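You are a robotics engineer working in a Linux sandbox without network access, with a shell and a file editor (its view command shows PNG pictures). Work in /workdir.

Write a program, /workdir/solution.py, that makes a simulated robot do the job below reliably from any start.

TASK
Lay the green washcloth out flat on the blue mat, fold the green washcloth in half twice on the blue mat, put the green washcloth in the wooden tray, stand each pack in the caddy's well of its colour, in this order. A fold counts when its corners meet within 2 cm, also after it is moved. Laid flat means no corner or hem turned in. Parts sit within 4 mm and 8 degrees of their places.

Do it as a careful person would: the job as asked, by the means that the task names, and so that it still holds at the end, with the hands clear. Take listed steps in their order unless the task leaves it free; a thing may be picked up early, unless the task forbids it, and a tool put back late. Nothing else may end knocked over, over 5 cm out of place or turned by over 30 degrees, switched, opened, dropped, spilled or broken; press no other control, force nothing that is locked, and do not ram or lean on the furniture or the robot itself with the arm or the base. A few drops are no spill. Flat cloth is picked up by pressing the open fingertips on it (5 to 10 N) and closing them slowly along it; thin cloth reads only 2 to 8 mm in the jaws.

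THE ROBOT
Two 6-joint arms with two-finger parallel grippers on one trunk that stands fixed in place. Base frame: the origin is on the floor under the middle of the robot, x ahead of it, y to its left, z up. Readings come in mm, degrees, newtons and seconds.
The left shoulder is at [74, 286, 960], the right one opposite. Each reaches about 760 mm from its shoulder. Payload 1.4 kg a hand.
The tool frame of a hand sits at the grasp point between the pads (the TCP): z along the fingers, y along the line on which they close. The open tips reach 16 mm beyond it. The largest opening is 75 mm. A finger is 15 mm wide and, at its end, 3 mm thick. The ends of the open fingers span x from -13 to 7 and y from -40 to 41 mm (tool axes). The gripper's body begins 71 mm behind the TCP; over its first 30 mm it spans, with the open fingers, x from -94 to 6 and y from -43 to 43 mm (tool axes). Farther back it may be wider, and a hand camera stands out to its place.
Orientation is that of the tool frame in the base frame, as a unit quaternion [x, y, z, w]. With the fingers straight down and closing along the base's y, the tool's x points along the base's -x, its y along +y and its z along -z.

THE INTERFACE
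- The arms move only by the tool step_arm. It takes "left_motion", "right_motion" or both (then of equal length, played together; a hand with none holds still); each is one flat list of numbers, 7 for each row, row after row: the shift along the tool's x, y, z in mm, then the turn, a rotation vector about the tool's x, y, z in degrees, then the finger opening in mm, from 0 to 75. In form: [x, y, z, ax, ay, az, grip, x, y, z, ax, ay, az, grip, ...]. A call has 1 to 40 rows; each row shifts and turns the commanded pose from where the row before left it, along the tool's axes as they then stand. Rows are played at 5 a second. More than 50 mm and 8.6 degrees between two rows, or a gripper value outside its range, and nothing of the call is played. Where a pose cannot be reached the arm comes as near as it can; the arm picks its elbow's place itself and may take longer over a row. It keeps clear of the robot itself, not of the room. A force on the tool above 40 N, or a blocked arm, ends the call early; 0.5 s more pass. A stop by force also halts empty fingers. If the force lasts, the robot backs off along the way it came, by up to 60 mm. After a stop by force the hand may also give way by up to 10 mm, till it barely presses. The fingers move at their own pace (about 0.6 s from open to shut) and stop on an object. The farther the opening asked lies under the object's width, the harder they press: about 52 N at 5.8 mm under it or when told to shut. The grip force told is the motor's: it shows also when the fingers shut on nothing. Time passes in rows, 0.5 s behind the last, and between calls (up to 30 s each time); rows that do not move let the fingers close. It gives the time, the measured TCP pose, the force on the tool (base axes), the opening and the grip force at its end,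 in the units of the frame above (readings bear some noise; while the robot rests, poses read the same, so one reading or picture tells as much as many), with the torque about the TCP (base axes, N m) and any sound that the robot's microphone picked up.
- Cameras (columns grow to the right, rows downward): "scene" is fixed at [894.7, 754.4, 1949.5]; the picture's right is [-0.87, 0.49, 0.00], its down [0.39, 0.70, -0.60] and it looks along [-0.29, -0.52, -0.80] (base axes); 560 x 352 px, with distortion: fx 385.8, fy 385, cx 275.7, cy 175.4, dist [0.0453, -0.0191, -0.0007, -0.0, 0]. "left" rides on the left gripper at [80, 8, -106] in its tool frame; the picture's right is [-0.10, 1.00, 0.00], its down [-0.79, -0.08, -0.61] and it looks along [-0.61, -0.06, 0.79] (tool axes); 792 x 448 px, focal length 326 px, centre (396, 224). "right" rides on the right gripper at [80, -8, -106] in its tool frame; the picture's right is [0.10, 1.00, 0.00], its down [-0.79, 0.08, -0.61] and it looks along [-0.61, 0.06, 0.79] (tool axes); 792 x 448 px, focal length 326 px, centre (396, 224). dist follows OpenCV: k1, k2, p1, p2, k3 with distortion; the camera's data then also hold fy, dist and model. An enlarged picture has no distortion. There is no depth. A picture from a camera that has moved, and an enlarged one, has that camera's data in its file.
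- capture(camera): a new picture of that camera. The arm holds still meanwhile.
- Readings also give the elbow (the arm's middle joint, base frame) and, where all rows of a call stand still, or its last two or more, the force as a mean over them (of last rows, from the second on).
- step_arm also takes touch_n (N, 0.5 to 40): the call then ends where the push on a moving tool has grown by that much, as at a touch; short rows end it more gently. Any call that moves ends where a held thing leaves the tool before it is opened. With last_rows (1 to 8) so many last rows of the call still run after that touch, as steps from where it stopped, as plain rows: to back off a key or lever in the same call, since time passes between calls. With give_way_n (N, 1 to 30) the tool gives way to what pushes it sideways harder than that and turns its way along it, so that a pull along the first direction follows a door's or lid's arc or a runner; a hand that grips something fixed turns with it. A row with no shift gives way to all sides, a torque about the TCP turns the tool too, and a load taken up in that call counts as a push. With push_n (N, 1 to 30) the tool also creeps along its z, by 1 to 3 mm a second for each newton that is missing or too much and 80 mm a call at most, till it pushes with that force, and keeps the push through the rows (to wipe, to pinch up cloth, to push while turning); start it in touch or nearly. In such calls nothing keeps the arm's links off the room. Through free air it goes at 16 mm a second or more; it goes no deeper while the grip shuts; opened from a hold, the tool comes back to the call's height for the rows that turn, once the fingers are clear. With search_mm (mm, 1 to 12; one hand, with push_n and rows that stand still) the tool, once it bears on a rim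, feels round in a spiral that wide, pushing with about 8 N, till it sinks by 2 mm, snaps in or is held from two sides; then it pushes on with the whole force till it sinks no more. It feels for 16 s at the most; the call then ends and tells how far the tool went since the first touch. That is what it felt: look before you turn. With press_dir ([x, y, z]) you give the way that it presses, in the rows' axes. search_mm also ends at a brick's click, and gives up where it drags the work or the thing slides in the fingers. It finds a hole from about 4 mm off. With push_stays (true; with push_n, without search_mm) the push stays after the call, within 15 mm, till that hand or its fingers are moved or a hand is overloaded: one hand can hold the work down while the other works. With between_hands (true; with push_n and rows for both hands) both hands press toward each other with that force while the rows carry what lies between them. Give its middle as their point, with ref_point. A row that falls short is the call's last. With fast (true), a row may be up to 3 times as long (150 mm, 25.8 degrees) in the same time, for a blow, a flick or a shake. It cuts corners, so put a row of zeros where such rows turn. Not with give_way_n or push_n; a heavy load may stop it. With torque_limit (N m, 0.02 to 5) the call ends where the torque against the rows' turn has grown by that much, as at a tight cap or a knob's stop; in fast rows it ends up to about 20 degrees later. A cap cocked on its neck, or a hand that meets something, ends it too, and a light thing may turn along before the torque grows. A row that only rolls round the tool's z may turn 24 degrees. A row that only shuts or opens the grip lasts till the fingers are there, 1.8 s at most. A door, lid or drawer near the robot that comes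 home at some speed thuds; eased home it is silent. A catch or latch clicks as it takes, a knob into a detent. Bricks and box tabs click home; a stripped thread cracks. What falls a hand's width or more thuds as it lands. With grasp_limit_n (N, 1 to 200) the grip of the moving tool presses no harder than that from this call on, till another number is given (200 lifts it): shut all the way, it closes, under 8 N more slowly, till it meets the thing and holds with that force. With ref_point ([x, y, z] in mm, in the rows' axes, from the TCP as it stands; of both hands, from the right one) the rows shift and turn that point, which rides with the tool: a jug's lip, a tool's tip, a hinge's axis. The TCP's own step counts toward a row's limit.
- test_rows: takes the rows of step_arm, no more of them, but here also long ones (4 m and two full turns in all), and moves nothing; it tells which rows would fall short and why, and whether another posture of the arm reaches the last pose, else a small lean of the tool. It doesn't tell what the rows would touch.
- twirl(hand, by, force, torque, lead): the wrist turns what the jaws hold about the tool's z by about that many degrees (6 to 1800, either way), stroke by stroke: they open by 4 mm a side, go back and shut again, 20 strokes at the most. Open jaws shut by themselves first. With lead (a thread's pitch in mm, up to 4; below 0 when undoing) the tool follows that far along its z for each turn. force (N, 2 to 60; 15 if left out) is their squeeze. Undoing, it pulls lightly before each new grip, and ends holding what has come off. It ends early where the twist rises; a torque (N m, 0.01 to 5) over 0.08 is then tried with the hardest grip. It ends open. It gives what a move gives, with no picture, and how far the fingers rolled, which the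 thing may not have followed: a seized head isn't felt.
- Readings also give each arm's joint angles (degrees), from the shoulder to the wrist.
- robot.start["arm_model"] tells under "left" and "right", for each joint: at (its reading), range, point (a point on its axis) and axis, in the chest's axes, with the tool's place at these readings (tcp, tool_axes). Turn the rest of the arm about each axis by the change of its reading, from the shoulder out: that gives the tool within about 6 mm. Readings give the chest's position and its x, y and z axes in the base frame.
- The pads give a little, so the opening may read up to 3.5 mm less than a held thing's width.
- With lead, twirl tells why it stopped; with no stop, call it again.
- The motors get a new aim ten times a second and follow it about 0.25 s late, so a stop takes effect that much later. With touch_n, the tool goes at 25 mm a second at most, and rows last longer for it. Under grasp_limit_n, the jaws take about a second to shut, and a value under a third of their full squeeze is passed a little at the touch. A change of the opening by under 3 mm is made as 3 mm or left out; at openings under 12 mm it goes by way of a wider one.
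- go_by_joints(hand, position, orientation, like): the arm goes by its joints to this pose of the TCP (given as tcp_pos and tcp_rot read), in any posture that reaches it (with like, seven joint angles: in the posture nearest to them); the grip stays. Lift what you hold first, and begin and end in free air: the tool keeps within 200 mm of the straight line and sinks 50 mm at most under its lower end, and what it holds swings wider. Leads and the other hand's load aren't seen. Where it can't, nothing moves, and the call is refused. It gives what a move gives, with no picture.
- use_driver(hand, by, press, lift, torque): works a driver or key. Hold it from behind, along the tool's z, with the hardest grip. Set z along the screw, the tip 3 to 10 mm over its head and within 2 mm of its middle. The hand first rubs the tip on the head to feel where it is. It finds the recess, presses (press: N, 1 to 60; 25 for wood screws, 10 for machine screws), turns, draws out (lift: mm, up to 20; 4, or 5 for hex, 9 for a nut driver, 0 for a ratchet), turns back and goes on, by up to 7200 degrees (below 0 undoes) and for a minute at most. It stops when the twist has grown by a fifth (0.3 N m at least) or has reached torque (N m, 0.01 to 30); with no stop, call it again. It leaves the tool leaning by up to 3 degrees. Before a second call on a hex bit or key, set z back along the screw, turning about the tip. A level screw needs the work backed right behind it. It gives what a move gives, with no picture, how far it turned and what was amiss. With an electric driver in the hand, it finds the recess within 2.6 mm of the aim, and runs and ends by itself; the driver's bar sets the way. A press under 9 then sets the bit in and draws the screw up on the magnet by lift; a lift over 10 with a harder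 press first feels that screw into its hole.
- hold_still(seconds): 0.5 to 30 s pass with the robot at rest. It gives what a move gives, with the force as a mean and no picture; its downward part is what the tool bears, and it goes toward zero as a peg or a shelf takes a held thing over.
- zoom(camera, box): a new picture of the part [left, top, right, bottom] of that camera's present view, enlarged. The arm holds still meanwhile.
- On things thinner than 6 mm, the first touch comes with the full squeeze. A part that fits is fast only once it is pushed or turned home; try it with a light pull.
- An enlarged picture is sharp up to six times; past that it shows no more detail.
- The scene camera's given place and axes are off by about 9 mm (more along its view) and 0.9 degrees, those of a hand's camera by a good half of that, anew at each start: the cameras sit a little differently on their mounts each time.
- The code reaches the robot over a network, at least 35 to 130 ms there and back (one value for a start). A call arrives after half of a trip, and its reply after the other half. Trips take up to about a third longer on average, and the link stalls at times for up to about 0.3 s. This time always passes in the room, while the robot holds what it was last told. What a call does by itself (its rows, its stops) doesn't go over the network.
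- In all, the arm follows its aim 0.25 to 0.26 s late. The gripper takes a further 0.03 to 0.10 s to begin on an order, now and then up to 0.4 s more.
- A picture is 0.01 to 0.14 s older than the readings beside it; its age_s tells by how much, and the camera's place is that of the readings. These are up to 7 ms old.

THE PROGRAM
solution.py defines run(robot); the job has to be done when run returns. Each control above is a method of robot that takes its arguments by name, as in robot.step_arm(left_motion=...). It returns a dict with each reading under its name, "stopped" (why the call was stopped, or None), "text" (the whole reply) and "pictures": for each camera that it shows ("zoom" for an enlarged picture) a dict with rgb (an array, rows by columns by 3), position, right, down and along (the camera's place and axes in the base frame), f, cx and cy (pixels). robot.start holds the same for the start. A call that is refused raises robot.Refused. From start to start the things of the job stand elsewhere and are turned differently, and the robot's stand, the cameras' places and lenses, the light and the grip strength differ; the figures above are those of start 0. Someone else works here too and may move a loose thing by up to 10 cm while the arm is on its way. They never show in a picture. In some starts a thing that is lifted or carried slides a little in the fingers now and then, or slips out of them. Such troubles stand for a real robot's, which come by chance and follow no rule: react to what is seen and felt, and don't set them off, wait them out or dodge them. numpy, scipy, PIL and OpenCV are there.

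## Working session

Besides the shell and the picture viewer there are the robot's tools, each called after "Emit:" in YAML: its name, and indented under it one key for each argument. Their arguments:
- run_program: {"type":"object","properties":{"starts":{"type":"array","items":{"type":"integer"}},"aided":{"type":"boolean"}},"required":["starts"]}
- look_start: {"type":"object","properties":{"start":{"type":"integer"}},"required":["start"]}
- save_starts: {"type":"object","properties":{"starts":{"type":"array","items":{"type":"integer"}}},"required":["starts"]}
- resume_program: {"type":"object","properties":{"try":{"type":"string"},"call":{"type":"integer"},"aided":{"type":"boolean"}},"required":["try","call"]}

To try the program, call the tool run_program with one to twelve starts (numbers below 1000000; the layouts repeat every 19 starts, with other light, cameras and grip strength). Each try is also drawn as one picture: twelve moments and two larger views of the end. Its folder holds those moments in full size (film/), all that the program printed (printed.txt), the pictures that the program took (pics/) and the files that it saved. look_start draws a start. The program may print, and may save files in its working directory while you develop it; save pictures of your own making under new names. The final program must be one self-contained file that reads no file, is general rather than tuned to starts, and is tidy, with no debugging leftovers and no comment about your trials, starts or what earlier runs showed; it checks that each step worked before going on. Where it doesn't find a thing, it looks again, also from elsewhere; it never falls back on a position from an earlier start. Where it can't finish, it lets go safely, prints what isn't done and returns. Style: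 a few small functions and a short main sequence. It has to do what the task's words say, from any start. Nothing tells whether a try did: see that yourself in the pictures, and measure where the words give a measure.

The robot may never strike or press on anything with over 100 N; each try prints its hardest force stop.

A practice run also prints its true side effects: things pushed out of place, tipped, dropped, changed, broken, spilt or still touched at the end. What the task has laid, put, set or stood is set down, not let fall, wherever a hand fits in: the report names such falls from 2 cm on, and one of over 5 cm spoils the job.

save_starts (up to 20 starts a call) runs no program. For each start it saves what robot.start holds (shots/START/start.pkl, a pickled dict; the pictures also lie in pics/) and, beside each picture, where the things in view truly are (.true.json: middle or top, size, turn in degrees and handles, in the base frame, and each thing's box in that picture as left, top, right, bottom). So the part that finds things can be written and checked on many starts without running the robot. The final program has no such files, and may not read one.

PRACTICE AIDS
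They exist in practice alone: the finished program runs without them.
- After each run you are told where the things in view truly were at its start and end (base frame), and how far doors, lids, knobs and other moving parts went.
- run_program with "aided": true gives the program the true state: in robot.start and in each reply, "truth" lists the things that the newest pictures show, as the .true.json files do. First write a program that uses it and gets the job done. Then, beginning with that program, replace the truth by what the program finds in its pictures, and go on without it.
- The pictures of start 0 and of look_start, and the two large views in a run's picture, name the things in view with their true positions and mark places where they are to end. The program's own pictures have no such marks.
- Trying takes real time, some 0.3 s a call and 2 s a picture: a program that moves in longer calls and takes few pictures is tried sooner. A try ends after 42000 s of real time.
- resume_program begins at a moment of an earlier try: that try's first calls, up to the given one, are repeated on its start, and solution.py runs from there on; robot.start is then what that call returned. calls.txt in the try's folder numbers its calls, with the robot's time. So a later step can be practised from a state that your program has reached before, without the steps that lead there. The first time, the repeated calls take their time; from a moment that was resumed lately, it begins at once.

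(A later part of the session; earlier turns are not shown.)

```bash
cd /workdir; cat src/a_core.py src/d_pinch.py
```

```text
"""Flatten, fold and put away a washcloth, then stand six packs in the wells of their colour.

Lengths are in mm and angles in degrees. A pose is a pair (position, rotation matrix) in the base frame.
"""
import itertools

import cv2
import numpy as np
from scipy.ndimage import map_coordinates, minimum_filter1d
from scipy.optimize import least_squares
from scipy.spatial import cKDTree
from scipy.spatial.transform import Rotation

# ---------------------------------------------------------------- the robot and the things

JOINT_RANGE = np.array([[-148, 173], [-88, 118], [28, 175], [-88, 88], [2, 178], [-118, 118]], float)
UPPER_ARM, FOREARM, WRIST, HAND = 264.0, np.array([-60.0, 0, 245]), 74.0, np.array([44.0, 0, 166.3])
JOINT_LAG = np.array([0.26, 0.8, 0.7, 0.5, 0.4, 0.43])    # how far friction keeps a joint behind its aim
JOINT_PLAY = np.array([0.07, 0.0, 0.04, 0.0, 0.05, 0.0])
# An arm's errors: joint zeros (6), base shift (3), camera shift (3), camera turn (3), base lean (2).
USUAL_ERRORS = np.array([0, 0.9, -0.3] + [0] * 13 + [-0.8])
ERROR_SPREAD = np.array([0.4, 0.6, 0.6, 3, 3, 3, 10, 7, 8, 4, 4, 5, 0.5, 0.5, 0.5, 0.3, 0.3])
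TIP = np.array([0.0, 0, 16])                              # the fingers' end, in the tool frame
TABLE = 740.0
MAT_TOP, MAT_SIZE = TABLE + 1, np.array([416.0, 376.0])
UP = np.array([0, 0, 1.0])
PICTURE = np.array([792, 448])


class GiveUp(Exception):
    """A step could not be done."""


# ---------------------------------------------------------------- geometry

def turn(axis, degrees):
    c, s = np.cos(np.radians(degrees)), np.sin(np.radians(degrees))
    return np.array({'x': [[1, 0, 0], [0, c, -s], [0, s, c]],
                     'y': [[c, 0, s], [0, 1, 0], [-s, 0, c]],
                     'z': [[c, -s, 0], [s, c, 0], [0, 0, 1]]}[axis])


def facing(yaw, tilt=0.0):
    """The hand with level jaws, its fingers leaning by tilt from straight down toward the heading yaw."""
    return turn('z', yaw) @ turn('y', 180 - tilt)


def rotvec(matrix):
    return Rotation.from_matrix(matrix).as_rotvec(degrees=True)


def rotmat(vector):
    return Rotation.from_rotvec(vector, degrees=True).as_matrix()


def norm(v):
    return np.linalg.norm(v, axis=-1)


def unit(v):
    return v / (np.linalg.norm(v, axis=-1, keepdims=True) + 1e-12)


def heading(v):
    return np.degrees(np.arctan2(v[1], v[0]))


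def toward(degrees):
    return np.array([np.cos(np.radians(degrees)), np.sin(np.radians(degrees))])


def wrap(degrees, period=360):
    return (degrees + period / 2) % period - period / 2


def at(xy, z):
    return np.array([xy[0], xy[1], z], float)


def shifted(pose, shift):
    return pose[0] + shift, pose[1]


def between(a, b, part):
    return a[0] + (b[0] - a[0]) * part, a[1] @ rotmat(rotvec(a[1].T @ b[1]) * part)


def rows_between(a, b, shift, angle):
    return int(np.ceil(max(norm(b[0] - a[0]) / shift, norm(rotvec(a[1].T @ b[1])) / angle, 1) - 1e-6))


def within_range(q):
    return np.clip(q, JOINT_RANGE[:, 0] + 0.5, JOINT_RANGE[:, 1] - 0.5)


def rectangle(centre, size, yaw):
    corners = np.array([[-1, -1], [1, -1], [1, 1], [-1, 1]]) * np.asarray(size) / 2
    return np.asarray(centre)[:2] + corners @ turn('z', yaw)[:2, :2].T


# ---------------------------------------------------------------- one arm

class Arm:
    """An arm's kinematics, with the errors that lie between its readings and where it truly is."""

    def __init__(self, name):
        self.name, self.side = name, 1 if name == 'left' else -1
        self.base = np.array([60.0, 300.0 * self.side, 960.0])
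        self.errors = USUAL_ERRORS
        self.way = np.zeros(6)          # the way that each joint last turned
        self.lag, self.droop = JOINT_LAG, np.zeros(6)
        along, right = unit(np.array([-0.6095, -0.0605 * self.side, 0.7905])), [-0.0975 * self.side, 0.9952, 0]
        down = unit(np.cross(along, right))
        self.mount = np.array([80.0, 8 * self.side, -106]), np.array([np.cross(down, along), down, along]).T
        self.sightings, self.fingers = [], []
        self.stopped = False
        self.joints = self.sent = self.aim = self.grip = self.width = self.force = self.lens = None

    def links(self, q):
        """Shoulder, elbow and the two wrist points, then the tool's pose."""
        R = turn('z', -self.side * q[0])
        points = [self.base + R[:, 0] * 20]
        for angle, link in zip(q[1:4], (UP * UPPER_ARM, FOREARM, UP * WRIST)):
            R = R @ turn('y', angle)
            points.append(points[-1] + R @ link)
        R = R @ turn('x', -self.side * (q[4] - 90)) @ turn('z', -self.side * q[5])
        return points, (points[-1] + R @ HAND, R)

    def forward(self, q):
        return self.links(q)[1]

    def inverse(self, pose):
        wrist = pose[0] - pose[1] @ HAND - self.base
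        azimuth = heading(wrist)
        R = turn('z', -azimuth) @ pose[1]
        pitch = heading([R[2, 2], R[0, 2]]) % 360
        R = turn('y', -pitch) @ R
        swing = heading([R[2, 2], -R[1, 2]])
        roll = heading((turn('x', -swing) @ R)[:, 0])
        span = np.array([wrist[2], norm(wrist[:2]) - 20]) - WRIST * toward(pitch)
        fore = norm(FOREARM)
        cosine = (span @ span - UPPER_ARM ** 2 - fore ** 2) / (2 * UPPER_ARM * fore)
        bend = np.degrees(np.arccos(np.clip(cosine, -1, 1)))
        shoulder = heading(span) - heading([UPPER_ARM, 0] + fore * toward(bend))
        elbow = bend + heading([FOREARM[2], -FOREARM[0]])
        return np.array([-self.side * azimuth, shoulder, elbow, pitch - shoulder - elbow,
                         90 - self.side * swing, -self.side * roll])

    def sag(self, q):
        """How far the weight of the hand bends the elbow and the wrist."""
        points, (p, R) = self.links(q)
        out = toward(-self.side * q[0])
        hand = (p + R @ [-35, 0, -90])[:2] @ out
        elbow, wrist = points[1][:2] @ out, points[2][:2] @ out
        return np.array([0, 0, 0.002 * (hand - elbow) + 0.0025 * (wrist - elbow), 0.003 * (hand - wrist), 0, 0])

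    def true_pose(self, q, way, errors):
        p, R = self.forward(q + errors[:6] + self.sag(q) - JOINT_PLAY * way)
        lean = turn('x', errors[15]) @ turn('y', errors[16])
        return self.base + errors[6:9] + lean @ (p - self.base), lean @ R

    def camera_mount(self, errors):
        return self.mount[0] + errors[9:12], rotmat(errors[12:15]) @ self.mount[1]

    def camera_pose(self, pose, errors=None):
        place, axes = self.camera_mount(self.errors if errors is None else errors)
        return pose[0] + pose[1] @ place, pose[1] @ axes

    def readings_for(self, pose):
        lean = turn('x', self.errors[15]) @ turn('y', self.errors[16])
        q = self.inverse((self.base + (pose[0] - self.base - self.errors[6:9]) @ lean, lean.T @ pose[1]))
        return q - self.errors[:6] - self.sag(q)

    def reaches(self, pose, margin=3.0):
        q = self.readings_for(pose)
        return bool(np.all((q > JOINT_RANGE[:, 0] + margin) & (q < JOINT_RANGE[:, 1] - margin)))

    def leaned(self, pose):
        """The pose, leaned outward about the fingertips by as little as brings it within reach."""
        tip = pose[0] + pose[1] @ TIP
        axis = at(toward(self.bearing(tip) - 90), 0)
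        for angle in np.arange(0, 70, 0.5):
            R = rotmat(axis * angle) @ pose[1]
            if self.reaches((tip - R @ TIP, R), 2):
                return tip - R @ TIP, R
        raise GiveUp(f'a place is out of the {self.name} hand\'s reach')

    def bearing(self, point):
        return heading(np.asarray(point)[:2] - self.base[:2])

    @property
    def pose(self):
        return self.true_pose(self.joints, self.way, self.errors)

    @property
    def tip(self):
        p, R = self.pose
        return p + R @ TIP

    def read(self, reply):
        read = np.array(reply[self.name + '_tcp_pos']), Rotation.from_quat(reply[self.name + '_tcp_rot']).as_matrix()
        told = np.delete(np.array(reply[self.name + '_joint angles'], float), 2)
        self.joints = least_squares(lambda q: np.r_[self.forward(q)[0] - read[0], (q - told) * 2], told).x
        self.width, self.force = reply[self.name + '_gripper_width'], np.array(reply[self.name + '_force'])

    def forget_command(self):
        self.sent, self.aim = self.joints.copy(), self.pose

    def row_to(self, q):
        (p0, R0), (p1, R1) = self.forward(self.sent), self.forward(q)
        self.sent = q
        return [*(R0.T @ (p1 - p0)), *rotvec(R0.T @ R1), self.grip]


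# ---------------------------------------------------------------- pictures

class View:
    """A picture together with the pose of its camera."""

    def __init__(self, picture, pose=None):
        self.rgb = np.ascontiguousarray(picture['rgb'])
        self.hsv = cv2.cvtColor(cv2.GaussianBlur(self.rgb, (0, 0), 0.8), cv2.COLOR_RGB2HSV)
        self.focal = np.array([picture['f'], picture.get('fy', picture['f'])])
        self.centre = np.array([picture['cx'], picture['cy']]) - 0.5
        self.place, self.axes = pose or (np.array(picture['position']),
                                         np.array([picture['right'], picture['down'], picture['along']]).T)

    def rays(self, pixels):
        """Directions in the camera's own axes."""
        flat = (np.asarray(pixels, float) - self.centre) / self.focal
        return np.concatenate([flat, np.ones(flat.shape[:-1] + (1,))], -1)

    def on_level(self, pixels, z):
        rays = self.rays(pixels) @ self.axes.T
        return self.place + rays * ((z - self.place[2]) / np.minimum(rays[..., 2:], -1e-3))

    def pixels(self, points):
        local = (np.asarray(points, float) - self.place) @ self.axes
        return local[..., :2] / np.maximum(local[..., 2:], 1e-3) * self.focal + self.centre

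    def inside(self, pixels, margin=0):
        return np.all((pixels >= margin) & (pixels <= np.array(self.rgb.shape[1::-1]) - 1 - margin), -1)

    def coloured(self, hue, spread, saturation, value=35):
        off = np.abs(wrap(self.hsv[..., 0].astype(float) - hue, 180))
        return (off <= spread) & (self.hsv[..., 1] >= saturation) & (self.hsv[..., 2] >= value)


def sample(image, pixels):
    return map_coordinates(image.astype(np.float32), [pixels[..., 1], pixels[..., 0]], order=1, mode='nearest')


def morph(mask, operation, size):
    disc = cv2.getStructuringElement(cv2.MORPH_ELLIPSE, (size, size))
    return cv2.morphologyEx(mask.astype(np.uint8), operation, disc) > 0


def outlines(mask, least_area):
    """The outer contours of a mask's blobs, the largest first."""
    found, _ = cv2.findContours(mask.astype(np.uint8), cv2.RETR_EXTERNAL, cv2.CHAIN_APPROX_NONE)
    return [c[:, 0].astype(float) for c in sorted(found, key=cv2.contourArea, reverse=True)
            if cv2.contourArea(c) >= least_area]


def sharpen_outline(outline, image, reach=4.0):
    """Move each point of an outline to where the image falls most steeply outward; also gives the normals."""
    along = unit(np.roll(outline, -4, 0) - np.roll(outline, 4, 0))
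    normals = np.c_[-along[:, 1], along[:, 0]]
    steps = np.arange(-reach, reach + 0.1, 0.25)
    fall = -np.gradient(sample(image, outline[:, None] + normals[:, None] * steps[:, None]), axis=1)
    weight = np.clip(fall - 0.5 * fall.max(1, keepdims=True), 0, None) + 1e-9
    return outline + normals * ((weight @ steps) / weight.sum(1))[:, None], normals


# ---------------------------------------------------------------- moving

class Rig:
    """Both arms, moved in true poses."""

    def __init__(self, robot):
        self.robot = robot
        self.left, self.right = self.arms = Arm('left'), Arm('right')
        for arm in self.arms:
            arm.read(robot.start)
            arm.forget_command()
            arm.grip = min(75.0, arm.width)
            arm.lens = {key: robot.start['pictures'][arm.name][key] for key in ('f', 'cx', 'cy')}
        self.mat = None     # x, y and yaw
        self.wall = self.tray = None

    def other(self, arm):
        return self.right if arm is self.left else self.left

    def play(self, rows, **options):
        """Play rows; tells whether all of them ran as given."""
        for first in range(0, len(next(iter(rows.values()))), 40):
            motions = {arm.name + '_motion': [float(x) for row in part[first:first + 40] for x in row]
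                       for arm, part in rows.items()}
            self.reply = self.robot.step_arm(**motions, **options)
            for arm in self.arms:
                arm.read(self.reply)
            astray = [arm for arm in rows if first + 40 >= len(rows[arm])
                      and np.abs(arm.sent - arm.joints).max() > 6 and not options]
            if self.reply['stopped'] or 'short' in self.reply['text'] or astray:
                for arm in rows:
                    arm.forget_command()
                    arm.stopped = True
                return False
        return True

    def follow(self, paths, rest=0, grip=None, **options):
        """Play one row for each set of joint readings, aiming ahead of each joint by its friction.

        Given a grip, the jaws go evenly to that opening on the way.
        """
        goals = {}
        for arm, path in paths.items():
            goals[arm], last = [], arm.readings_for(arm.aim)
            for q in map(within_range, path):
                arm.way = np.clip(arm.way + (q - last) / 0.1, -1, 1)
                goals[arm].append(within_range(q + arm.droop + (arm.lag + JOINT_PLAY) * arm.way))
                last = q
            goals[arm] += ([goals[arm][-1]] + [within_range(last + arm.droop + JOINT_PLAY * arm.way)] * rest)[:rest]
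            arm.aim = arm.true_pose(last, 0, arm.errors)
        rows = {arm: [] for arm in paths}
        for done, step in enumerate(zip(*goals.values())):
            parts = max(rows_between(arm.forward(arm.sent), arm.forward(q), 46, 8) for arm, q in zip(goals, step))
            for arm, q in zip(goals, step):
                if grip is not None:
                    arm.grip = grip + (arm.grip - grip) * (1 - 1 / max(1, len(paths[arm]) - done))
                rows[arm] += [arm.row_to(q) for q in np.linspace(arm.sent, q, parts + (parts > 1) + 1)[1:]]
        return self.play(rows, **options)

    def move(self, routes, step=25.0, rest=0, **options):
        """Take hands along straight lines through their lists of poses, in step with each other."""
        paths = {arm: [] for arm in routes}
        last = {arm: arm.aim for arm in routes}
        for poses in zip(*routes.values()):
            goal = dict(zip(routes, poses))
            count = max(rows_between(last[arm], goal[arm], step, 5.5) for arm in routes)
            for arm in routes:
                paths[arm] += [arm.readings_for(arm.leaned(between(last[arm], goal[arm], (k + 1) / count)))
                               for k in range(count)]
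            last = goal
        return self.follow(paths, rest, **options)

    def swing(self, goals, step=36.0, rest=2):
        """Take hands to poses by turning their joints evenly, without dipping on the way."""
        for arm in goals:
            self.renew_command(arm)
            arm.lag, arm.droop = JOINT_LAG, np.zeros(6)
        ends = {arm: (arm.readings_for(arm.aim), arm.readings_for(arm.leaned(pose))) for arm, pose in goals.items()}
        count = 1
        for arm, (a, b) in ends.items():
            poses = [arm.forward(q) for q in np.linspace(a, b, 11)]
            for (p0, R0), (p1, R1) in zip(poses, poses[1:]):
                count = max(count, 10 * norm(p1 - p0) / step, 10 * norm(rotvec(R0.T @ R1)) / 5.5)
        paths = {}
        for arm, (a, b) in ends.items():
            path = np.linspace(a, b, int(np.ceil(count)) + 1)
            poses = [arm.true_pose(q, 0, arm.errors) for q in path]
            floors = np.linspace(poses[0][0][2], poses[-1][0][2], len(poses))
            paths[arm] = [q if pose[0][2] > floor - 1 else arm.readings_for(arm.leaned((at(pose[0], floor), pose[1])))
                          for q, pose, floor in zip(path, poses, floors)][1:]
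        return self.follow(paths, rest)

    def renew_command(self, arm):
        """After a stop the robot's own commanded pose is unknown: set it anew."""
        if arm.stopped:
            p, R = arm.forward(arm.sent)
            try:
                arm.read(self.robot.go_by_joints(hand=arm.name, position=p.tolist(),
                                                 orientation=Rotation.from_matrix(R).as_quat().tolist()))
                arm.stopped = False
            except self.robot.Refused:
                pass

    def settle(self, arms, within=1.5, tries=4):
        """Nudge the joints until the fingertips are where they were aimed, learning their friction and load."""
        for _ in range(tries):
            off = [arm for arm in arms if norm(arm.tip - arm.aim[0] - arm.aim[1] @ TIP) > within]
            if not off:
                return True
            rows = {}
            for arm in off:
                miss = np.clip(arm.readings_for(arm.aim) + JOINT_PLAY * arm.way - arm.joints, -0.8, 0.8)
                arm.droop = np.clip(arm.droop + 0.45 * miss * arm.way ** 2, -1, 1)
                arm.lag = np.clip(arm.lag + 0.45 * miss * arm.way, 0.3 * JOINT_LAG, 1.8 * JOINT_LAG)
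                push = np.clip(miss / 0.12, -1, 1) ** 3
                arm.way = np.where(np.abs(push) > 0.5, np.sign(miss), arm.way)
                goal = arm.readings_for(arm.aim) + arm.droop + JOINT_PLAY * arm.way
                rows[arm] = [arm.row_to(within_range(q)) for q in [goal + arm.lag * push] * 3 + [goal]]
            self.play(rows)
        return False

    def set_grip(self, arms, width, rows=1, **options):
        """Bring the jaws to an opening, evenly over so many rows."""
        steps = {arm: np.linspace(arm.grip, width, rows + 1)[1:] for arm in arms}
        for arm in arms:
            arm.grip = width
        sway = 0.6 * (-1) ** np.arange(rows + rows % 2)     # rows that do not move would each wait for the fingers
        return self.play({arm: [[x, 0, 0, 0, 0, 0, w] for x, w in zip([*sway, 0], [*steps[arm], width, width])]
                          for arm in arms}, **options)

    def look(self, arm, box=None):
        if box is None:
            picture = self.robot.capture(camera=arm.name)['pictures'][arm.name]
        else:
            picture = self.robot.zoom(camera=arm.name, box=[int(x) for x in box])['pictures']['zoom']
        view = View(picture, arm.camera_pose(arm.pose))
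        view.arm, view.joints, view.way, view.width = arm, arm.joints.copy(), arm.way.copy(), arm.width
        return view


# ---------------------------------------------------------------- handling the cloth

HOVER = TABLE + 75
PINCH_HEIGHTS = (TABLE - 5, HOVER)


def on_mat(rig, ideal, size):
    """The place nearest to the ideal one where a rectangle of this size lies well within the mat."""
    axes, room = turn('z', rig.mat[2])[:2, :2], (MAT_SIZE - size) / 2 - 12
    return rig.mat[:2] + axes @ np.clip((ideal - rig.mat[:2]) @ axes, -room, room)


def cloth_blocks(rig):
    """What the hands keep clear of while they work on the cloth: the packs' side of the table and the tray's walls."""
    walls = [Block(rig.tray.centre + (TRAY / 2 - 3) * toward(rig.tray.yaw + k), TRAY_TOP, (6, TRAY), rig.tray.yaw + k)
             for k in range(0, 360, 90)]
    return [Block(rig.mat[:2] + 485 * toward(rig.mat[2] - 90), 855, (1500, 600), rig.mat[2])] + walls


def holds(arm):
    return arm.grip == 0 and arm.width > 0.9


def press_depth(arm, point):
    """How far below the table to aim for a press of about 7 N: the arm is softer the farther out it is."""
    return np.clip(7.0 * (norm(point[:2] - arm.base[:2]) / 330) ** 1.6 - 2, 2, 9)


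def hover(rig, spots, width):
    """Bring open hands over their spots, each given as (point, orientation); an idle hand is parked first."""
    for arm in rig.arms:
        if arm not in spots and norm(arm.aim[0] - parked(arm)[0]) > 30:
            rig.swing({arm: parked(arm)})
        arm.grip = width if arm in spots else arm.grip
    return rig.swing({arm: tip_pose(p, HOVER, R) for arm, (p, R) in spots.items()})


def work_jaws(rig, arms, width, rows, still=None):
    """Open or shut the jaws slowly; given a point, the finger nearer to it stays in its place."""
    if still is None:
        return rig.set_grip(arms, width, rows)
    ends = {}
    for arm in arms:
        jaws = arm.aim[1][:, 1] * np.sign(arm.aim[1][:2, 1] @ (still - arm.tip[:2]))
        ends[arm] = [shifted(arm.aim, jaws * (arm.width - max(width, 5)) / 2)]
    travel = max(norm(end[0] - arm.aim[0]) for arm, (end,) in ends.items())
    return rig.move(ends, travel / rows + 0.01, rest=1, grip=width)


def pinch(rig, spots, still=None):
    """Press the open fingertips on the cloth, close them slowly and ease off; tells whether all hands hold."""
    rig.move({arm: [tip_pose(p, TABLE + 28, R)] for arm, (p, R) in spots.items()}, 20, rest=2)
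    rig.settle(spots, 2.0, 1)
    rig.move({arm: [tip_pose(p, MAT_TOP - press_depth(arm, p), R)] for arm, (p, R) in spots.items()}, 7)
    if not work_jaws(rig, spots, 0, 12, still):
        rig.set_grip(spots, 0, rows=2)
    rig.move({arm: [tip_pose(arm.tip, TABLE + 14, R)] for arm, (_, R) in spots.items()}, 8)
    return all(holds(arm) for arm in spots)


def let_go(rig, arms, width=30.0, still=None):
    work_jaws(rig, arms, width, 4, still)
    rig.move({arm: [shifted(arm.aim, UP * 25), shifted(arm.aim, UP * max(30, HOVER + 35 - arm.tip[2]))] for arm in arms}, 15)


def slip_out(rig, arm, width):
    """Open a leaning hand without pressing its lower finger down, and draw it back along its fingers."""
    jaws = arm.aim[1][:, 1]
    arm.grip = width
    rig.move({arm: [shifted(arm.aim, jaws * np.clip(3 * jaws[2], -1, 1) * (width - arm.width) / 2)]}, 4, rest=2)
    back = -35 * arm.aim[1][:, 2]
    rig.move({arm: [shifted(arm.aim, back * [1.3, 1.3, 1]), shifted(arm.aim, back + UP * 60)]}, 12)


def set_down(rig, arms):
    """After a miss or a slip: take the empty hands away, and lay down what the others still hold."""
    for arm in sorted(arms, key=holds):
        if holds(arm) and arm.tip[2] > TABLE + 35:
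            spot = on_mat(rig, np.array([350, 130 * arm.side]), 100)
            rig.swing({arm: tip_pose(spot, TABLE + 20, facing(arm.bearing(spot)))}, 22)
        let_go(rig, [arm], max(30.0, arm.grip))
        rig.swing({arm: parked(arm)})
    return False


def carry_together(rig, grips, stops, step=25.0):
    """Carry with both hands: grips are their (offset, orientation) from the middle, stops its (place, yaw, height)."""
    routes = {arm: [tip_pose(middle + turn('z', yaw)[:2, :2] @ offset, z, turn('z', yaw) @ R) for middle, yaw, z in stops]
              for arm, (offset, R) in grips.items()}
    return rig.move(routes, step, rest=1) and all(holds(arm) for arm in grips)
```

```bash
cd /workdir; cat src/e_clothsight.py
```

```text
# ---------------------------------------------------------------- seeing the cloth and the tray

CLOTH, TRAY, TRAY_TOP, TRAY_FLOOR = 254.0, 205.0, TABLE + 40, TABLE + 5
ONE_LAYER, TWO_LAYERS, FOUR_LAYERS = (TABLE + 4,), (TABLE + 7,), (TABLE + 6, TABLE + 16)    # heights of the outline


def is_cloth(view):
    red, green, blue = cv2.split(cv2.GaussianBlur(view.rgb, (0, 0), 0.8).astype(float))
    return green - np.maximum(red, blue) > 0.15 * green + 2


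def is_tray(view):
    return morph(view.coloured(26, 12, 46), cv2.MORPH_CLOSE, 5)


class Shape:
    """An outline on the table, counter-clockwise, with the smallest rectangle round it."""

    def __init__(self, outline, levels, unseen):
        self.levels, self.unseen = levels, unseen
        self.area = cv2.contourArea(outline.astype(np.float32), oriented=True)
        outline, self.area = outline[::1 if self.area > 0 else -1], abs(self.area)
        run = np.r_[0, np.cumsum(norm(np.diff(outline, axis=0)))]
        self.outline = np.array([np.interp(np.arange(0, run[-1], 2.0), run, part) for part in outline.T]).T
        centre, size, yaw = cv2.minAreaRect(self.outline.astype(np.float32))
        self.centre, self.yaw = np.array(centre), wrap(yaw, 90)
        self.size = np.array(size if abs(wrap(yaw, 180)) < 45 else size[::-1])
        self.box = rectangle(self.centre, self.size, self.yaw)      # near right, far right, far left, near left

    def angles(self, reach):
        """The inner angle at each point, between the chords to the points so many mm before and after it."""
        before, after = (np.roll(self.outline, k * reach // 2, 0) - self.outline for k in (1, -1))
        return (heading(before.T) - heading(after.T)) % 360

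    def corners(self):
        """The outline's corners in their order, as (index, the way inward, how unlike a cloth's own corner it is)."""
        fine, wide = self.angles(10), self.angles(28)
        both, found = fine + wide, []
        for k in np.nonzero((both == minimum_filter1d(both, 21, mode='wrap')) & (wide < 132))[0]:
            flanks = self.outline[[k - 17, (k + 17) % len(both)]] - self.outline[k]
            found.append((k, unit(unit(flanks).sum(0)), max(0, fine[k] - 100) + abs(wide[k] - 85)))
        return found

    def tip(self, outward):
        return self.outline[(self.outline @ toward(outward)).argmax()]

    def fills(self, low, high, slack):
        """Whether it is a rectangle with sides in these ranges, whose corners lack no more than the slack."""
        lacking = max(norm(self.outline - corner).min() for corner in self.box)
        return bool(np.all((self.size > low) & (self.size < high)) and lacking < slack and not len(self.unseen))


def shapes(rig, views, is_thing, levels):
    """The things of one colour to the left of the packs, the largest first; each part is taken from the best picture."""
    step, layers = 2.0, []
    grids = np.array([level_grid(rig.mat[:2] - [330, 200], rig.mat[:2] + [420, 660], step, z) for z in levels])
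    for view in views:
        shown = seen_on(view, ~hidden_by_hand(view), grids).all(0)
        layers.append((shown, shown * sample(is_thing(view), view.pixels(grids)).min(0)))
    known, cover = np.zeros(grids.shape[1:3], bool), np.zeros(grids.shape[1:3])
    for shown, thing in sorted(layers, key=lambda layer: -layer[1].sum()):
        known, cover = known | shown, np.where(known, cover, thing)
    cover, found = cv2.GaussianBlur(cover, (0, 0), 0.6), []
    for cells in outlines(cover > 0.5, 4000 / step ** 2):
        cut = sample(morph(~known, cv2.MORPH_DILATE, 5), cells) > 0.5
        outline = grids[0, 0, 0, :2] + step * sharpen_outline(cells, cover, 2.0)[0][:, ::-1]
        found.append(Shape(outline, levels, outline[cut]))
    return found


def blank_view(arm, pose, width=0.0):
    view = View({'rgb': np.zeros((*PICTURE[::-1], 3), np.uint8), **arm.lens}, arm.camera_pose(pose))
    view.arm, view.width = arm, width
    return view


def best_view(rig, arm, points):
    """The pose from which a camera sees most of the points past shut or open fingers, from as steeply as may be."""
    view, opened = (blank_view(arm, parked(arm), width) for width in (0, 75))
    free, (place, axes) = ~hidden_by_hand(view) | ~hidden_by_hand(opened), arm.camera_mount(arm.errors)
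    middle, options = (points.min(0) + points.max(0)) / 2, []
    for off, tilt, ahead, aside in itertools.product(range(-90, 91, 30), range(-30, 41, 10), (22, 28, 34), (-18, 0, 18)):
        R = facing(arm.bearing(middle) + off, tilt)
        ray, view.axes = R @ turn('y', -ahead) @ turn('x', aside)[:, 2], R @ axes
        for height in (280, 320, 360, 400, 440) if ray[2] < -0.5 else ():
            view.place = middle + ray * height / ray[2]
            pixels = view.pixels(points)
            columns, rows = pixels[view.inside(pixels, 6)].astype(int).T
            cost = np.degrees(np.arccos(-ray[2])) + 0.02 * height + 0.04 * abs(off) + 0.1 * abs(aside)
            options.append((cost - 160 * free[rows, columns].sum() / len(points), (view.place - R @ place, R)))
    for _, pose in sorted(options, key=lambda option: option[0]):
        if pose[0][0] > 225 and arm.side * pose[0][1] > -90 and arm.reaches(pose, 5) and clearance(pose, 75, [rig.wall]) > 40:
            return pose
    raise GiveUp('a part of the table cannot be looked at')


def ring(centre, radius, z):
    return np.array([at(centre + radius * toward(angle), z) for angle in range(0, 360, 10)])


def see(rig, find, places, radius):
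    """Look at places in turn until find gives a shape, and then from as many sides as it takes to see all of it."""
    arm, views, places = rig.left, [], list(places)
    wanted = ring(places.pop(0), radius, TABLE)
    for _ in range(len(places) + 4):
        arm.grip = 0.0
        rig.swing({arm: best_view(rig, arm, wanted), rig.right: parked(rig.right)})
        for width in (0, 75):
            if width:
                rig.set_grip([arm], width, rows=4)
            views.append(rig.look(arm))
            shape = find(views)
            if shape is not None and not len(shape.unseen):
                return shape
        if shape is not None:
            wanted = np.concatenate([ring(point, 45, TABLE)[::6] for point in shape.unseen[::1 + len(shape.unseen) // 12]]
                                    + [ring(shape.centre, shape.size.mean() / 2, TABLE)])
        elif places:
            wanted = ring(places.pop(0), radius, TABLE)
    return shape


def table_places(rig):
    return [rig.mat[:2] + offset for offset in ([0, 0], [-60, 340], [200, 300], [80, 520])]


def see_cloth(rig, levels=ONE_LAYER):
    def find(views):
        return next(iter(shapes(rig, views, is_cloth, levels)), None)

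    rough = find([View(rig.robot.capture(camera='scene')['pictures']['scene'])])
    places = table_places(rig) if rough is None else [rough.centre] + table_places(rig)
    cloth = see(rig, find, places, 190 if rough is None else min(190, norm(rough.size) / 2 + 20))
    if cloth is None:
        raise GiveUp('the washcloth was not found')
    return cloth


def tray_in(rig, views):
    """The brown shape that is most like the tray's square, or like a part of it where it is not all seen."""
    found = [shape for shape in shapes(rig, views, is_tray, (TABLE + 3, TRAY_TOP - 2))
             if shape.fills(TRAY - 20, TRAY + 15, 25) or len(shape.unseen) and shape.size.max() < 1.45 * TRAY]
    return min(found, key=lambda shape: np.abs(shape.size - TRAY).sum() + len(shape.unseen), default=None)


def see_tray(rig, views=()):
    rough = tray_in(rig, views) or rig.tray
    places = ([rough.centre] if rough else []) + table_places(rig)[::-1]
    tray = see(rig, lambda views: tray_in(rig, views), places, 165)
    if tray is None or len(tray.unseen):
        raise GiveUp('the wooden tray was not found')
    rig.tray = tray


def cloth_edges(view, z):
    """Where a picture's green edges lie if they are at the height z, and which of its pixels are free of the hand."""
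    free = ~morph(hidden_by_hand(view), cv2.MORPH_DILATE, 7)
    edges = np.concatenate([np.zeros((0, 2))] + outlines(is_cloth(view), 300))
    return view.on_level(edges[view.inside(edges, 2) & (sample(free, edges) > 0.5)], z)[:, :2], free


def free_corner(rig, view, outward):
    """The tip of the square corner that sticks out farthest in a heading on the mat; None if there is no such corner."""
    edges, _ = cloth_edges(view, ONE_LAYER[0])
    edges = edges[Block(rig.mat, 0, MAT_SIZE, rig.mat[2]).distance(np.c_[edges, np.zeros(len(edges))]) < 12]
    if len(edges) < 50:
        return None
    tip = edges[(edges @ toward(outward)).argmax()]
    flanks = edges[np.abs(norm(edges - tip) - 15) < 3] - tip
    sides = wrap(heading(flanks.T) - outward + 180)
    if not (sides > 0).any() or not (sides < 0).any() or not 72 < sides.max() - sides.min() < 108:
        return None
    return tip


def realign(cloth, view, point, radius):
    """How the outline near a point must shift and turn to lie on the edges that a picture shows; None if it won't."""
    edges, free = cloth_edges(view, cloth.levels[0])
    near = cloth.outline[norm(cloth.outline - point) < radius]
    near = near[seen_on(view, free, np.c_[near, np.full(len(near), cloth.levels[0])])] - point
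    if len(edges) < 20 or len(near) < 12:
        return None
    tree = cKDTree(edges)

    def score(fits):
        moved = np.array([near @ turn('z', fit[2])[:2, :2].T + fit[:2] for fit in fits])
        gaps = tree.query(point + moved, distance_upper_bound=40)[0]
        return np.mean(1 / (1 + (gaps / 3) ** 2), 1) - 0.002 * norm(fits[:, :2]) - 0.004 * np.abs(fits[:, 2])

    fit, agreement = climb(score, [0, 0, 0], [7, 7, 2], 6)
    return fit if agreement > 0.42 else None
```

```bash
cd /workdir; cat src/f_cloth.py src/i_main.py
```

```text
# ---------------------------------------------------------------- laying the cloth flat

CORNER_INSET = 22.0


def flat_place(rig):
    return on_mat(rig, np.array([417, 10]), CLOTH + np.array([0, 40]))


def lies_flat(rig, cloth):
    """Whether the cloth is a whole square, laid where and how the folds need it."""
    return (cloth.fills(CLOTH - 11, CLOTH + 12, 11) and cloth.area > 0.95 * cloth.size.prod()
            and abs(cloth.yaw - rig.mat[2]) < 9 and norm(cloth.centre - flat_place(rig)) < 40 and within_mat(rig, cloth))


def within_mat(rig, cloth):
    return Block(rig.mat, 0, MAT_SIZE, rig.mat[2]).distance(np.c_[cloth.outline, np.full(len(cloth.outline), -99)]).max() < 3


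def hem_plans(rig, cloth):
    """Ways for both hands to take the ends of a straight hem that faces the robot, as (cost, spots, their distance)."""
    blocks = cloth_blocks(rig)
    for ends in itertools.permutations(cloth.corners(), 2):
        (i, _, _), (j, _, _) = ends
        hem = np.roll(cloth.outline, -i, 0)[:(j - i) % len(cloth.outline) + 1]
        yaw = wrap(heading(hem[-1] - hem[0]) + 90)
        bow = np.abs((hem - hem[0]) @ toward(yaw)).max()
        if not (232 < 2 * len(hem) < 285 and norm(hem[-1] - hem[0]) > 215 and bow < 30 and abs(yaw) < 75):
            continue
        spots, cost = {}, bow + abs(yaw) / 3
        for arm, (k, inward, blunt) in zip(rig.arms, ends):
            point = cloth.outline[k] + CORNER_INSET * inward
            poses = hand_poses(arm, point, PINCH_HEIGHTS, yaw - 15 * arm.side, blocks, 50, 0)
            if poses and tilt_of(poses[0][1]) < 40 and blunt < 70:
                spots[arm], cost = (point, poses[0][1]), cost + poses[0][0] + blunt
        if len(spots) == 2:
            yield cost, spots, min(216, 2 * len(hem) - 36)


def lay_by_hem(rig, spots, span):
    """Lift the cloth by two corners till it hangs, and lay it on the mat by drawing it toward the robot."""
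    hover(rig, spots, 50)
    if not pinch(rig, spots):
        return set_down(rig, rig.arms)
    left, right = (spots[arm][0] for arm in rig.arms)
    start, turned, yaw = (left + right) / 2, heading(left - right) - 90, rig.mat[2]
    ahead = toward(yaw)
    hem = flat_place(rig) - ahead * CLOTH / 2
    stops = [(start + (hem + 150 * ahead - start) * part, turned + wrap(yaw - turned) * part, TABLE + 70 + 200 * part)
             for part in np.linspace(0, 1, 5)]
    stops += [(hem + ahead * out, yaw, TABLE + up)
              for out, up in ((270, 265), (270, 235), (170, 130), (60, 45), (17, 20), (17, 8))]
    grips = {arm: (np.array([0, arm.side * span / 2]), facing(-15 * arm.side)) for arm in rig.arms}
    if not carry_together(rig, grips, stops):
        return set_down(rig, rig.arms)
    let_go(rig, rig.arms)
    return True


def drag_plans(rig, cloth):
    """Ways to draw the cloth out by a corner, onto the mat or back off it, as (cost, hand, spot, last pose)."""
    blocks, place = cloth_blocks(rig), flat_place(rig)
    goals = ((place + [48, -70], 0), (np.array([max(340, rig.mat[0] - 110), rig.mat[1] + 400]), 25))
    grips = [(cloth.outline[k] + CORNER_INSET * inward, inward, blunt) for k, inward, blunt in cloth.corners()]
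    grips += [(p + 25 * unit(cloth.centre - p), unit(cloth.centre - p), 130) for p in cloth.outline[::40]]
    for (point, inward, blunt), (goal, dearer), arm in itertools.product(grips, goals, rig.arms):
        if max(norm(point - arm.base[:2]), norm(goal - arm.base[:2])) > 720:
            continue
        against = abs(wrap(heading(goal - point) - heading(point - cloth.centre)))
        cost = blunt + dearer + 0.4 * against + 0.4 * max(0, 260 - norm(goal - point))
        for awkward, R in hand_poses(arm, point, PINCH_HEIGHTS, heading(inward), blocks, 50, 45, 180)[:1]:
            yaw = yaw_of(R) + np.clip(wrap(heading(point - goal) - heading(inward)), -45, 45)
            for later, last in hand_poses(arm, goal, [TABLE + 12], yaw, blocks, 30, 90)[:1]:
                yield cost + 0.6 * awkward + 0.3 * later, arm, (point, R), tip_pose(goal, TABLE + 28, last)


def drag(rig, arm, spot, last, high):
    """Draw the cloth low over the table, where it springs open as it trails; a stack is first hung up."""
    hover(rig, {arm: spot}, 50)
    if not pinch(rig, {arm: spot}):
        return set_down(rig, [arm])
    point, R = spot
    way = np.linspace(at(point, TRAY_TOP), at(last[0], TRAY_TOP), 30)
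    high = high or min(block.distance(way).min() for block in cloth_blocks(rig)[1:]) < 25
    if not (rig.move({arm: [tip_pose(point, TABLE + (240 if high else 28), R)]}) and rig.swing({arm: last}, 25, 0)):
        return set_down(rig, [arm])
    rig.move({arm: [shifted(arm.aim, -UP * 16)]}, rest=1)
    let_go(rig, [arm])
    return True


def lay_flat(rig):
    """Draw the cloth open by its corners until a hem can be taken, and lay it out by that; gives its outline."""
    chance, areas, lays = np.random.default_rng(0), [], 0
    for attempt in range(18):
        cloth = see_cloth(rig)
        if lies_flat(rig, cloth):
            return cloth

        def cheapest(plans):
            return min(plans, key=lambda plan: plan[0] + chance.normal(0, 5 * attempt), default=None)

        areas.append(cloth.area / CLOTH ** 2)
        plan = cheapest(hem_plans(rig, cloth)) if lays < 2 and areas[-1] > 0.6 else None
        lays = lays + 1 if plan else 0
        if plan:
            lay_by_hem(rig, *plan[1:])
            continue
        plan = cheapest(drag_plans(rig, cloth))
        if plan:
            drag(rig, *plan[1:], high=areas[-1] < 0.33 or attempt % 3 == 2 and areas[-1] < 0.62)
    raise GiveUp('the washcloth could not be laid flat')


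# ---------------------------------------------------------------- folding it and putting it away

FLAP = {'along': 50.0, 'inset': 20.0, 'foot': 27.0, 'aside': 4.0, 'still': True, 'lean': 50.0, 'rise': 78.0}


def take_exactly(rig, arm, cloth, corner, spot, width, still=None):
    """Pinch near a corner, which the hand's camera first checks from just above; tells whether the hand holds."""
    hover(rig, {arm: spot}, width)
    fit = realign(cloth, rig.look(arm), corner, 100)
    return fit is not None and pinch(rig, {arm: (spot[0] + fit[:2], spot[1])}, still) or set_down(rig, [arm])


SKEW = [5.0, 0.5]


def fold_once(rig, cloth):
    """Hang the cloth up by its near corners, lay its free half away from the robot and bring them back onto the free hem."""
    yaw, spots, inset = cloth.yaw, {}, 15.0
    for arm, corner in zip(rig.arms, cloth.box[[3, 0]]):
        point = corner + inset * toward(yaw) - 10 * arm.side * toward(yaw + 90)
        spots[arm] = point, leaning(arm, point, PINCH_HEIGHTS, yaw - 10 * arm.side)
    hover(rig, spots, 48)
    for arm, (point, R) in spots.items():
        corner = free_corner(rig, rig.look(arm), yaw + 135 * arm.side)
        if corner is None:
            return set_down(rig, rig.arms)
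        spots[arm] = corner + inset * toward(yaw) - 10 * arm.side * toward(yaw + 90), R
    if not pinch(rig, spots, cloth.centre):
        return set_down(rig, rig.arms)
    left, right = (arm.tip[:2] for arm in rig.arms)
    grips = {arm: (np.array([0, arm.side * norm(left - right) / 2]), facing(-10 * arm.side)) for arm in rig.arms}
    hem = (left + right) / 2

    def carry(*stops, step=25.0):
        return carry_together(rig, grips, [(hem + out * toward(yaw), yaw, TABLE + up) for out, up in stops], step)

    if not carry((5, 120), (-25, 270), (-20, 240), (30, 195), (95, 135), (110, 100)):
        return set_down(rig, rig.arms)
    seen = 0
    for _ in range(4):
        left, right = (free_corner(rig, rig.look(arm), yaw + 135 * arm.side) for arm in rig.arms)
        if left is not None and right is not None and abs(norm(left - right) - CLOTH) < 12:
            hem, yaw, seen = (left + right) / 2, heading(left - right) - 90, seen + 1
            if seen == 2:
                break
        if not carry((45, 55)):
            return set_down(rig, rig.arms)
    hem, yaw = hem + SKEW[0] * toward(yaw + 90), yaw - SKEW[1] * np.degrees(SKEW[0] / 127)
    carry((21, 30), (11, 14), step=12)
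    rig.settle(rig.arms, 1.5, 1)
    let_go(rig, rig.arms, 40, hem)
    return seen == 2


def flap_poses(arm, start, goal, yaw):
    """A hand's first and last orientation for carrying a flap leftward from start to goal, after their cost."""
    first = leaning(arm, start, PINCH_HEIGHTS, yaw, most=48)
    for tilt in range(0, 49, 3) if first is not None else ():
        last = turn('z', yaw) @ turn('x', -FLAP['lean']) @ facing(0, tilt)
        if all(arm.reaches(tip_pose(goal, z, last)) for z in (TABLE + 15, TABLE + 100)):
            return max(tilt, 1.2 * tilt_of(first)), first, last
    return np.inf, None, None


def fold_again(rig, strip):
    """Carry the strip's right end over to its left, leaning the hand so that the flap springs open flat."""
    right, left = strip.tip(strip.yaw - 135), strip.tip(strip.yaw + 135)
    across = unit(left - right)
    yaw = heading(across) - 90
    start = right + FLAP['along'] * toward(yaw) + FLAP['inset'] * across
    goal = left + (FLAP['along'] + FLAP['aside']) * toward(yaw) - FLAP['foot'] * across
    arm = min(rig.arms, key=lambda arm: flap_poses(arm, start, goal, yaw)[0] + 8 * (arm is rig.right))
    _, first, last = flap_poses(arm, start, goal, yaw)
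    if first is None or not take_exactly(rig, arm, strip, right, (start, first), 48, left if FLAP['still'] else None):
        return False
    start = arm.tip[:2]

    def arc(parts, end):
        poses = []
        for part in parts:
            R = between((start, first), (start, last), part)[1]
            point = start + (end - start) * (1 - np.cos(np.pi * part)) / 2
            poses.append((at(point, TABLE + 18 + FLAP['rise'] * np.sin(np.pi * part)) - R @ TIP, R))
        return rig.move({arm: poses}, 15, rest=1) and holds(arm)

    if not arc(np.linspace(0.1, 0.8, 8), goal - 15 * across):
        return set_down(rig, [arm])
    fit = realign(strip, rig.look(arm), left, 100)
    arc([0.9, 1], goal if fit is None else goal + fit[:2])
    rig.settle([arm], 1.5, 1)
    slip_out(rig, arm, 36)
    return True


def tray_plans(rig, arm):
    """Ways to end with the pad inside the tray, as (cost, the way from the held corner across the pad, last pose)."""
    tray, blocks = rig.tray, cloth_blocks(rig)
    for off, nearer, z in itertools.product(range(-45, 46, 5), (0, 12, 24), range(8, 42, 8)):
        yaw = arm.bearing(tray.centre) + off
        middle = tray.centre - toward(arm.bearing(tray.centre)) * nearer
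        corners = (rectangle(middle, (120, 120), yaw + 45) - tray.centre) @ turn('z', tray.yaw)[:2, :2]
        room, point = TRAY / 2 - 5 - np.abs(corners).max(), middle - toward(yaw) * (85 - CORNER_INSET)
        R = leaning(arm, point, [TRAY_FLOOR + z], yaw, most=62) if room > 8 else None
        if R is not None and clearance(tip_pose(point, TRAY_FLOOR + z, R), 56, blocks) > 6:
            yield 0.8 * z + 0.6 * tilt_of(R) - room + 0.1 * abs(off), toward(yaw), tip_pose(point, TRAY_FLOOR + z, R)


def nearest_in_reach(arm, pose, most_tilt):
    for back in range(0, 300, 8):
        nearer = shifted(pose, -back * at(toward(arm.bearing(pose[0])), 0))
        R = leaning(arm, nearer[0] + nearer[1] @ TIP, [nearer[0][2]], yaw_of(pose[1]), int(tilt_of(pose[1])), most_tilt)
        if R is not None:
            return tip_pose(nearer[0] + nearer[1] @ TIP, nearer[0][2], R)
    return pose


def into_tray(rig, pad):
    """Squeeze the corner where the cloth's four corners lie, and lay the pad in the tray by drawing it back."""
    arm, corner, inward = rig.left, pad.tip(pad.yaw + 135), toward(pad.yaw - 45)
    see_tray(rig)
    plan = min(tray_plans(rig, arm), key=lambda plan: plan[0], default=None)
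    if plan is None:
        raise GiveUp('the wooden tray is out of reach')
    _, across, last = plan
    point = corner + 22 * inward
    grasps = [facing(pad.yaw - 45, tilt) for tilt in sorted(range(0, 40, 3), key=lambda tilt: abs(tilt - tilt_of(last[1])))]
    grasps = [R for R in grasps for poses in [[tip_pose(point, z, R) for z in PINCH_HEIGHTS]]
              if all(arm.reaches(pose) and clearance(pose, 72, cloth_blocks(rig)) > 9 for pose in poses)]
    if not grasps or not take_exactly(rig, arm, pad, corner, (point, grasps[0]), 72):
        return False
    lay = [nearest_in_reach(arm, shifted(last, at(across * out, up)), 66) for out, up in ((130, 165), (130, 115), (50, 35))]
    lift = [tip_pose(point + inward * out, TABLE + up, grasps[0]) for out, up in ((0, 50), (50, 180))]
    if not (rig.move({arm: lift}, 15) and holds(arm) and rig.swing({arm: lay[0]}, 20) and holds(arm)
            and rig.move({arm: lay[1:] + [last]}, 15, rest=1)):
        return set_down(rig, [arm])
    rig.set_grip([arm], 56, rows=4)
    rig.move({arm: [shifted(arm.aim, UP * 12 - 15 * arm.aim[1][:, 2]), shifted(arm.aim, UP * 80 - 40 * arm.aim[1][:, 2])]}, 12)
    return True


def is_strip(rig, cloth):
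    return cloth.fills([118, 245], [146, 284], 17) and abs(cloth.yaw - rig.mat[2]) < 30


def is_pad(rig, cloth):
    return cloth.fills(118, 148, 20)


def is_in_tray(rig, cloth):
    return cloth.fills(112, 165, 32) and norm(cloth.centre - rig.tray.centre) < 50


def put_cloth_away(rig):
    """Lay the cloth flat, fold it twice and put it in the tray; a step that fails is repeated, or all is begun anew."""
    steps = (fold_once, fold_again, into_tray)
    states = ((lies_flat, ONE_LAYER), (is_strip, TWO_LAYERS), (is_pad, FOUR_LAYERS), (is_in_tray, FOUR_LAYERS))
    done, cloth = 0, lay_flat(rig)
    for _ in range(14):
        went = steps[done](rig, cloth)
        done += went
        cloth = see_cloth(rig, states[done][1])
        if not states[done][0](rig, cloth):
            done, cloth = 0, lay_flat(rig)
        if done == len(steps):
            return
    raise GiveUp('the washcloth could not be folded and put in the tray')


# ---------------------------------------------------------------- the job

def stand_down(rig):
    """Set down on the mat whatever a hand still holds, and take both hands out of the way."""
    for arm in rig.arms:
        if holds(arm) and rig.mat is not None:
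            above = at(on_mat(rig, np.array([400, 100 * arm.side]), 100), PACKS_TOP + 90), arm.aim[1]
            rig.move({arm: [lifted(arm, arm.aim, above[0][2])]}, 18)
            rig.swing({arm: above}, 25)
            rig.move({arm: [(at(above[0], TABLE + 25), above[1])]}, 10, touch_n=8)
            let_go(rig, [arm], min(75.0, arm.width + 25))
        rig.move({arm: [lifted(arm, arm.aim, PACKS_TOP + 50)]}, 18)
        rig.swing({arm: parked(arm)})


def run(robot):
    rig = Rig(robot)
    undone = ['fold the washcloth and put it in the tray', 'stand the packs in their wells']
    try:
        views = calibrate(rig)
        find_wall(rig, views)
        see_tray(rig, views)
        put_cloth_away(rig)
        undone.pop(0)
        stand_packs(rig)
        print('All done.')
    except (GiveUp, robot.Refused) as trouble:
        print(f'Not done: {"; ".join(undone)} ({trouble}).')
    stand_down(rig)
```

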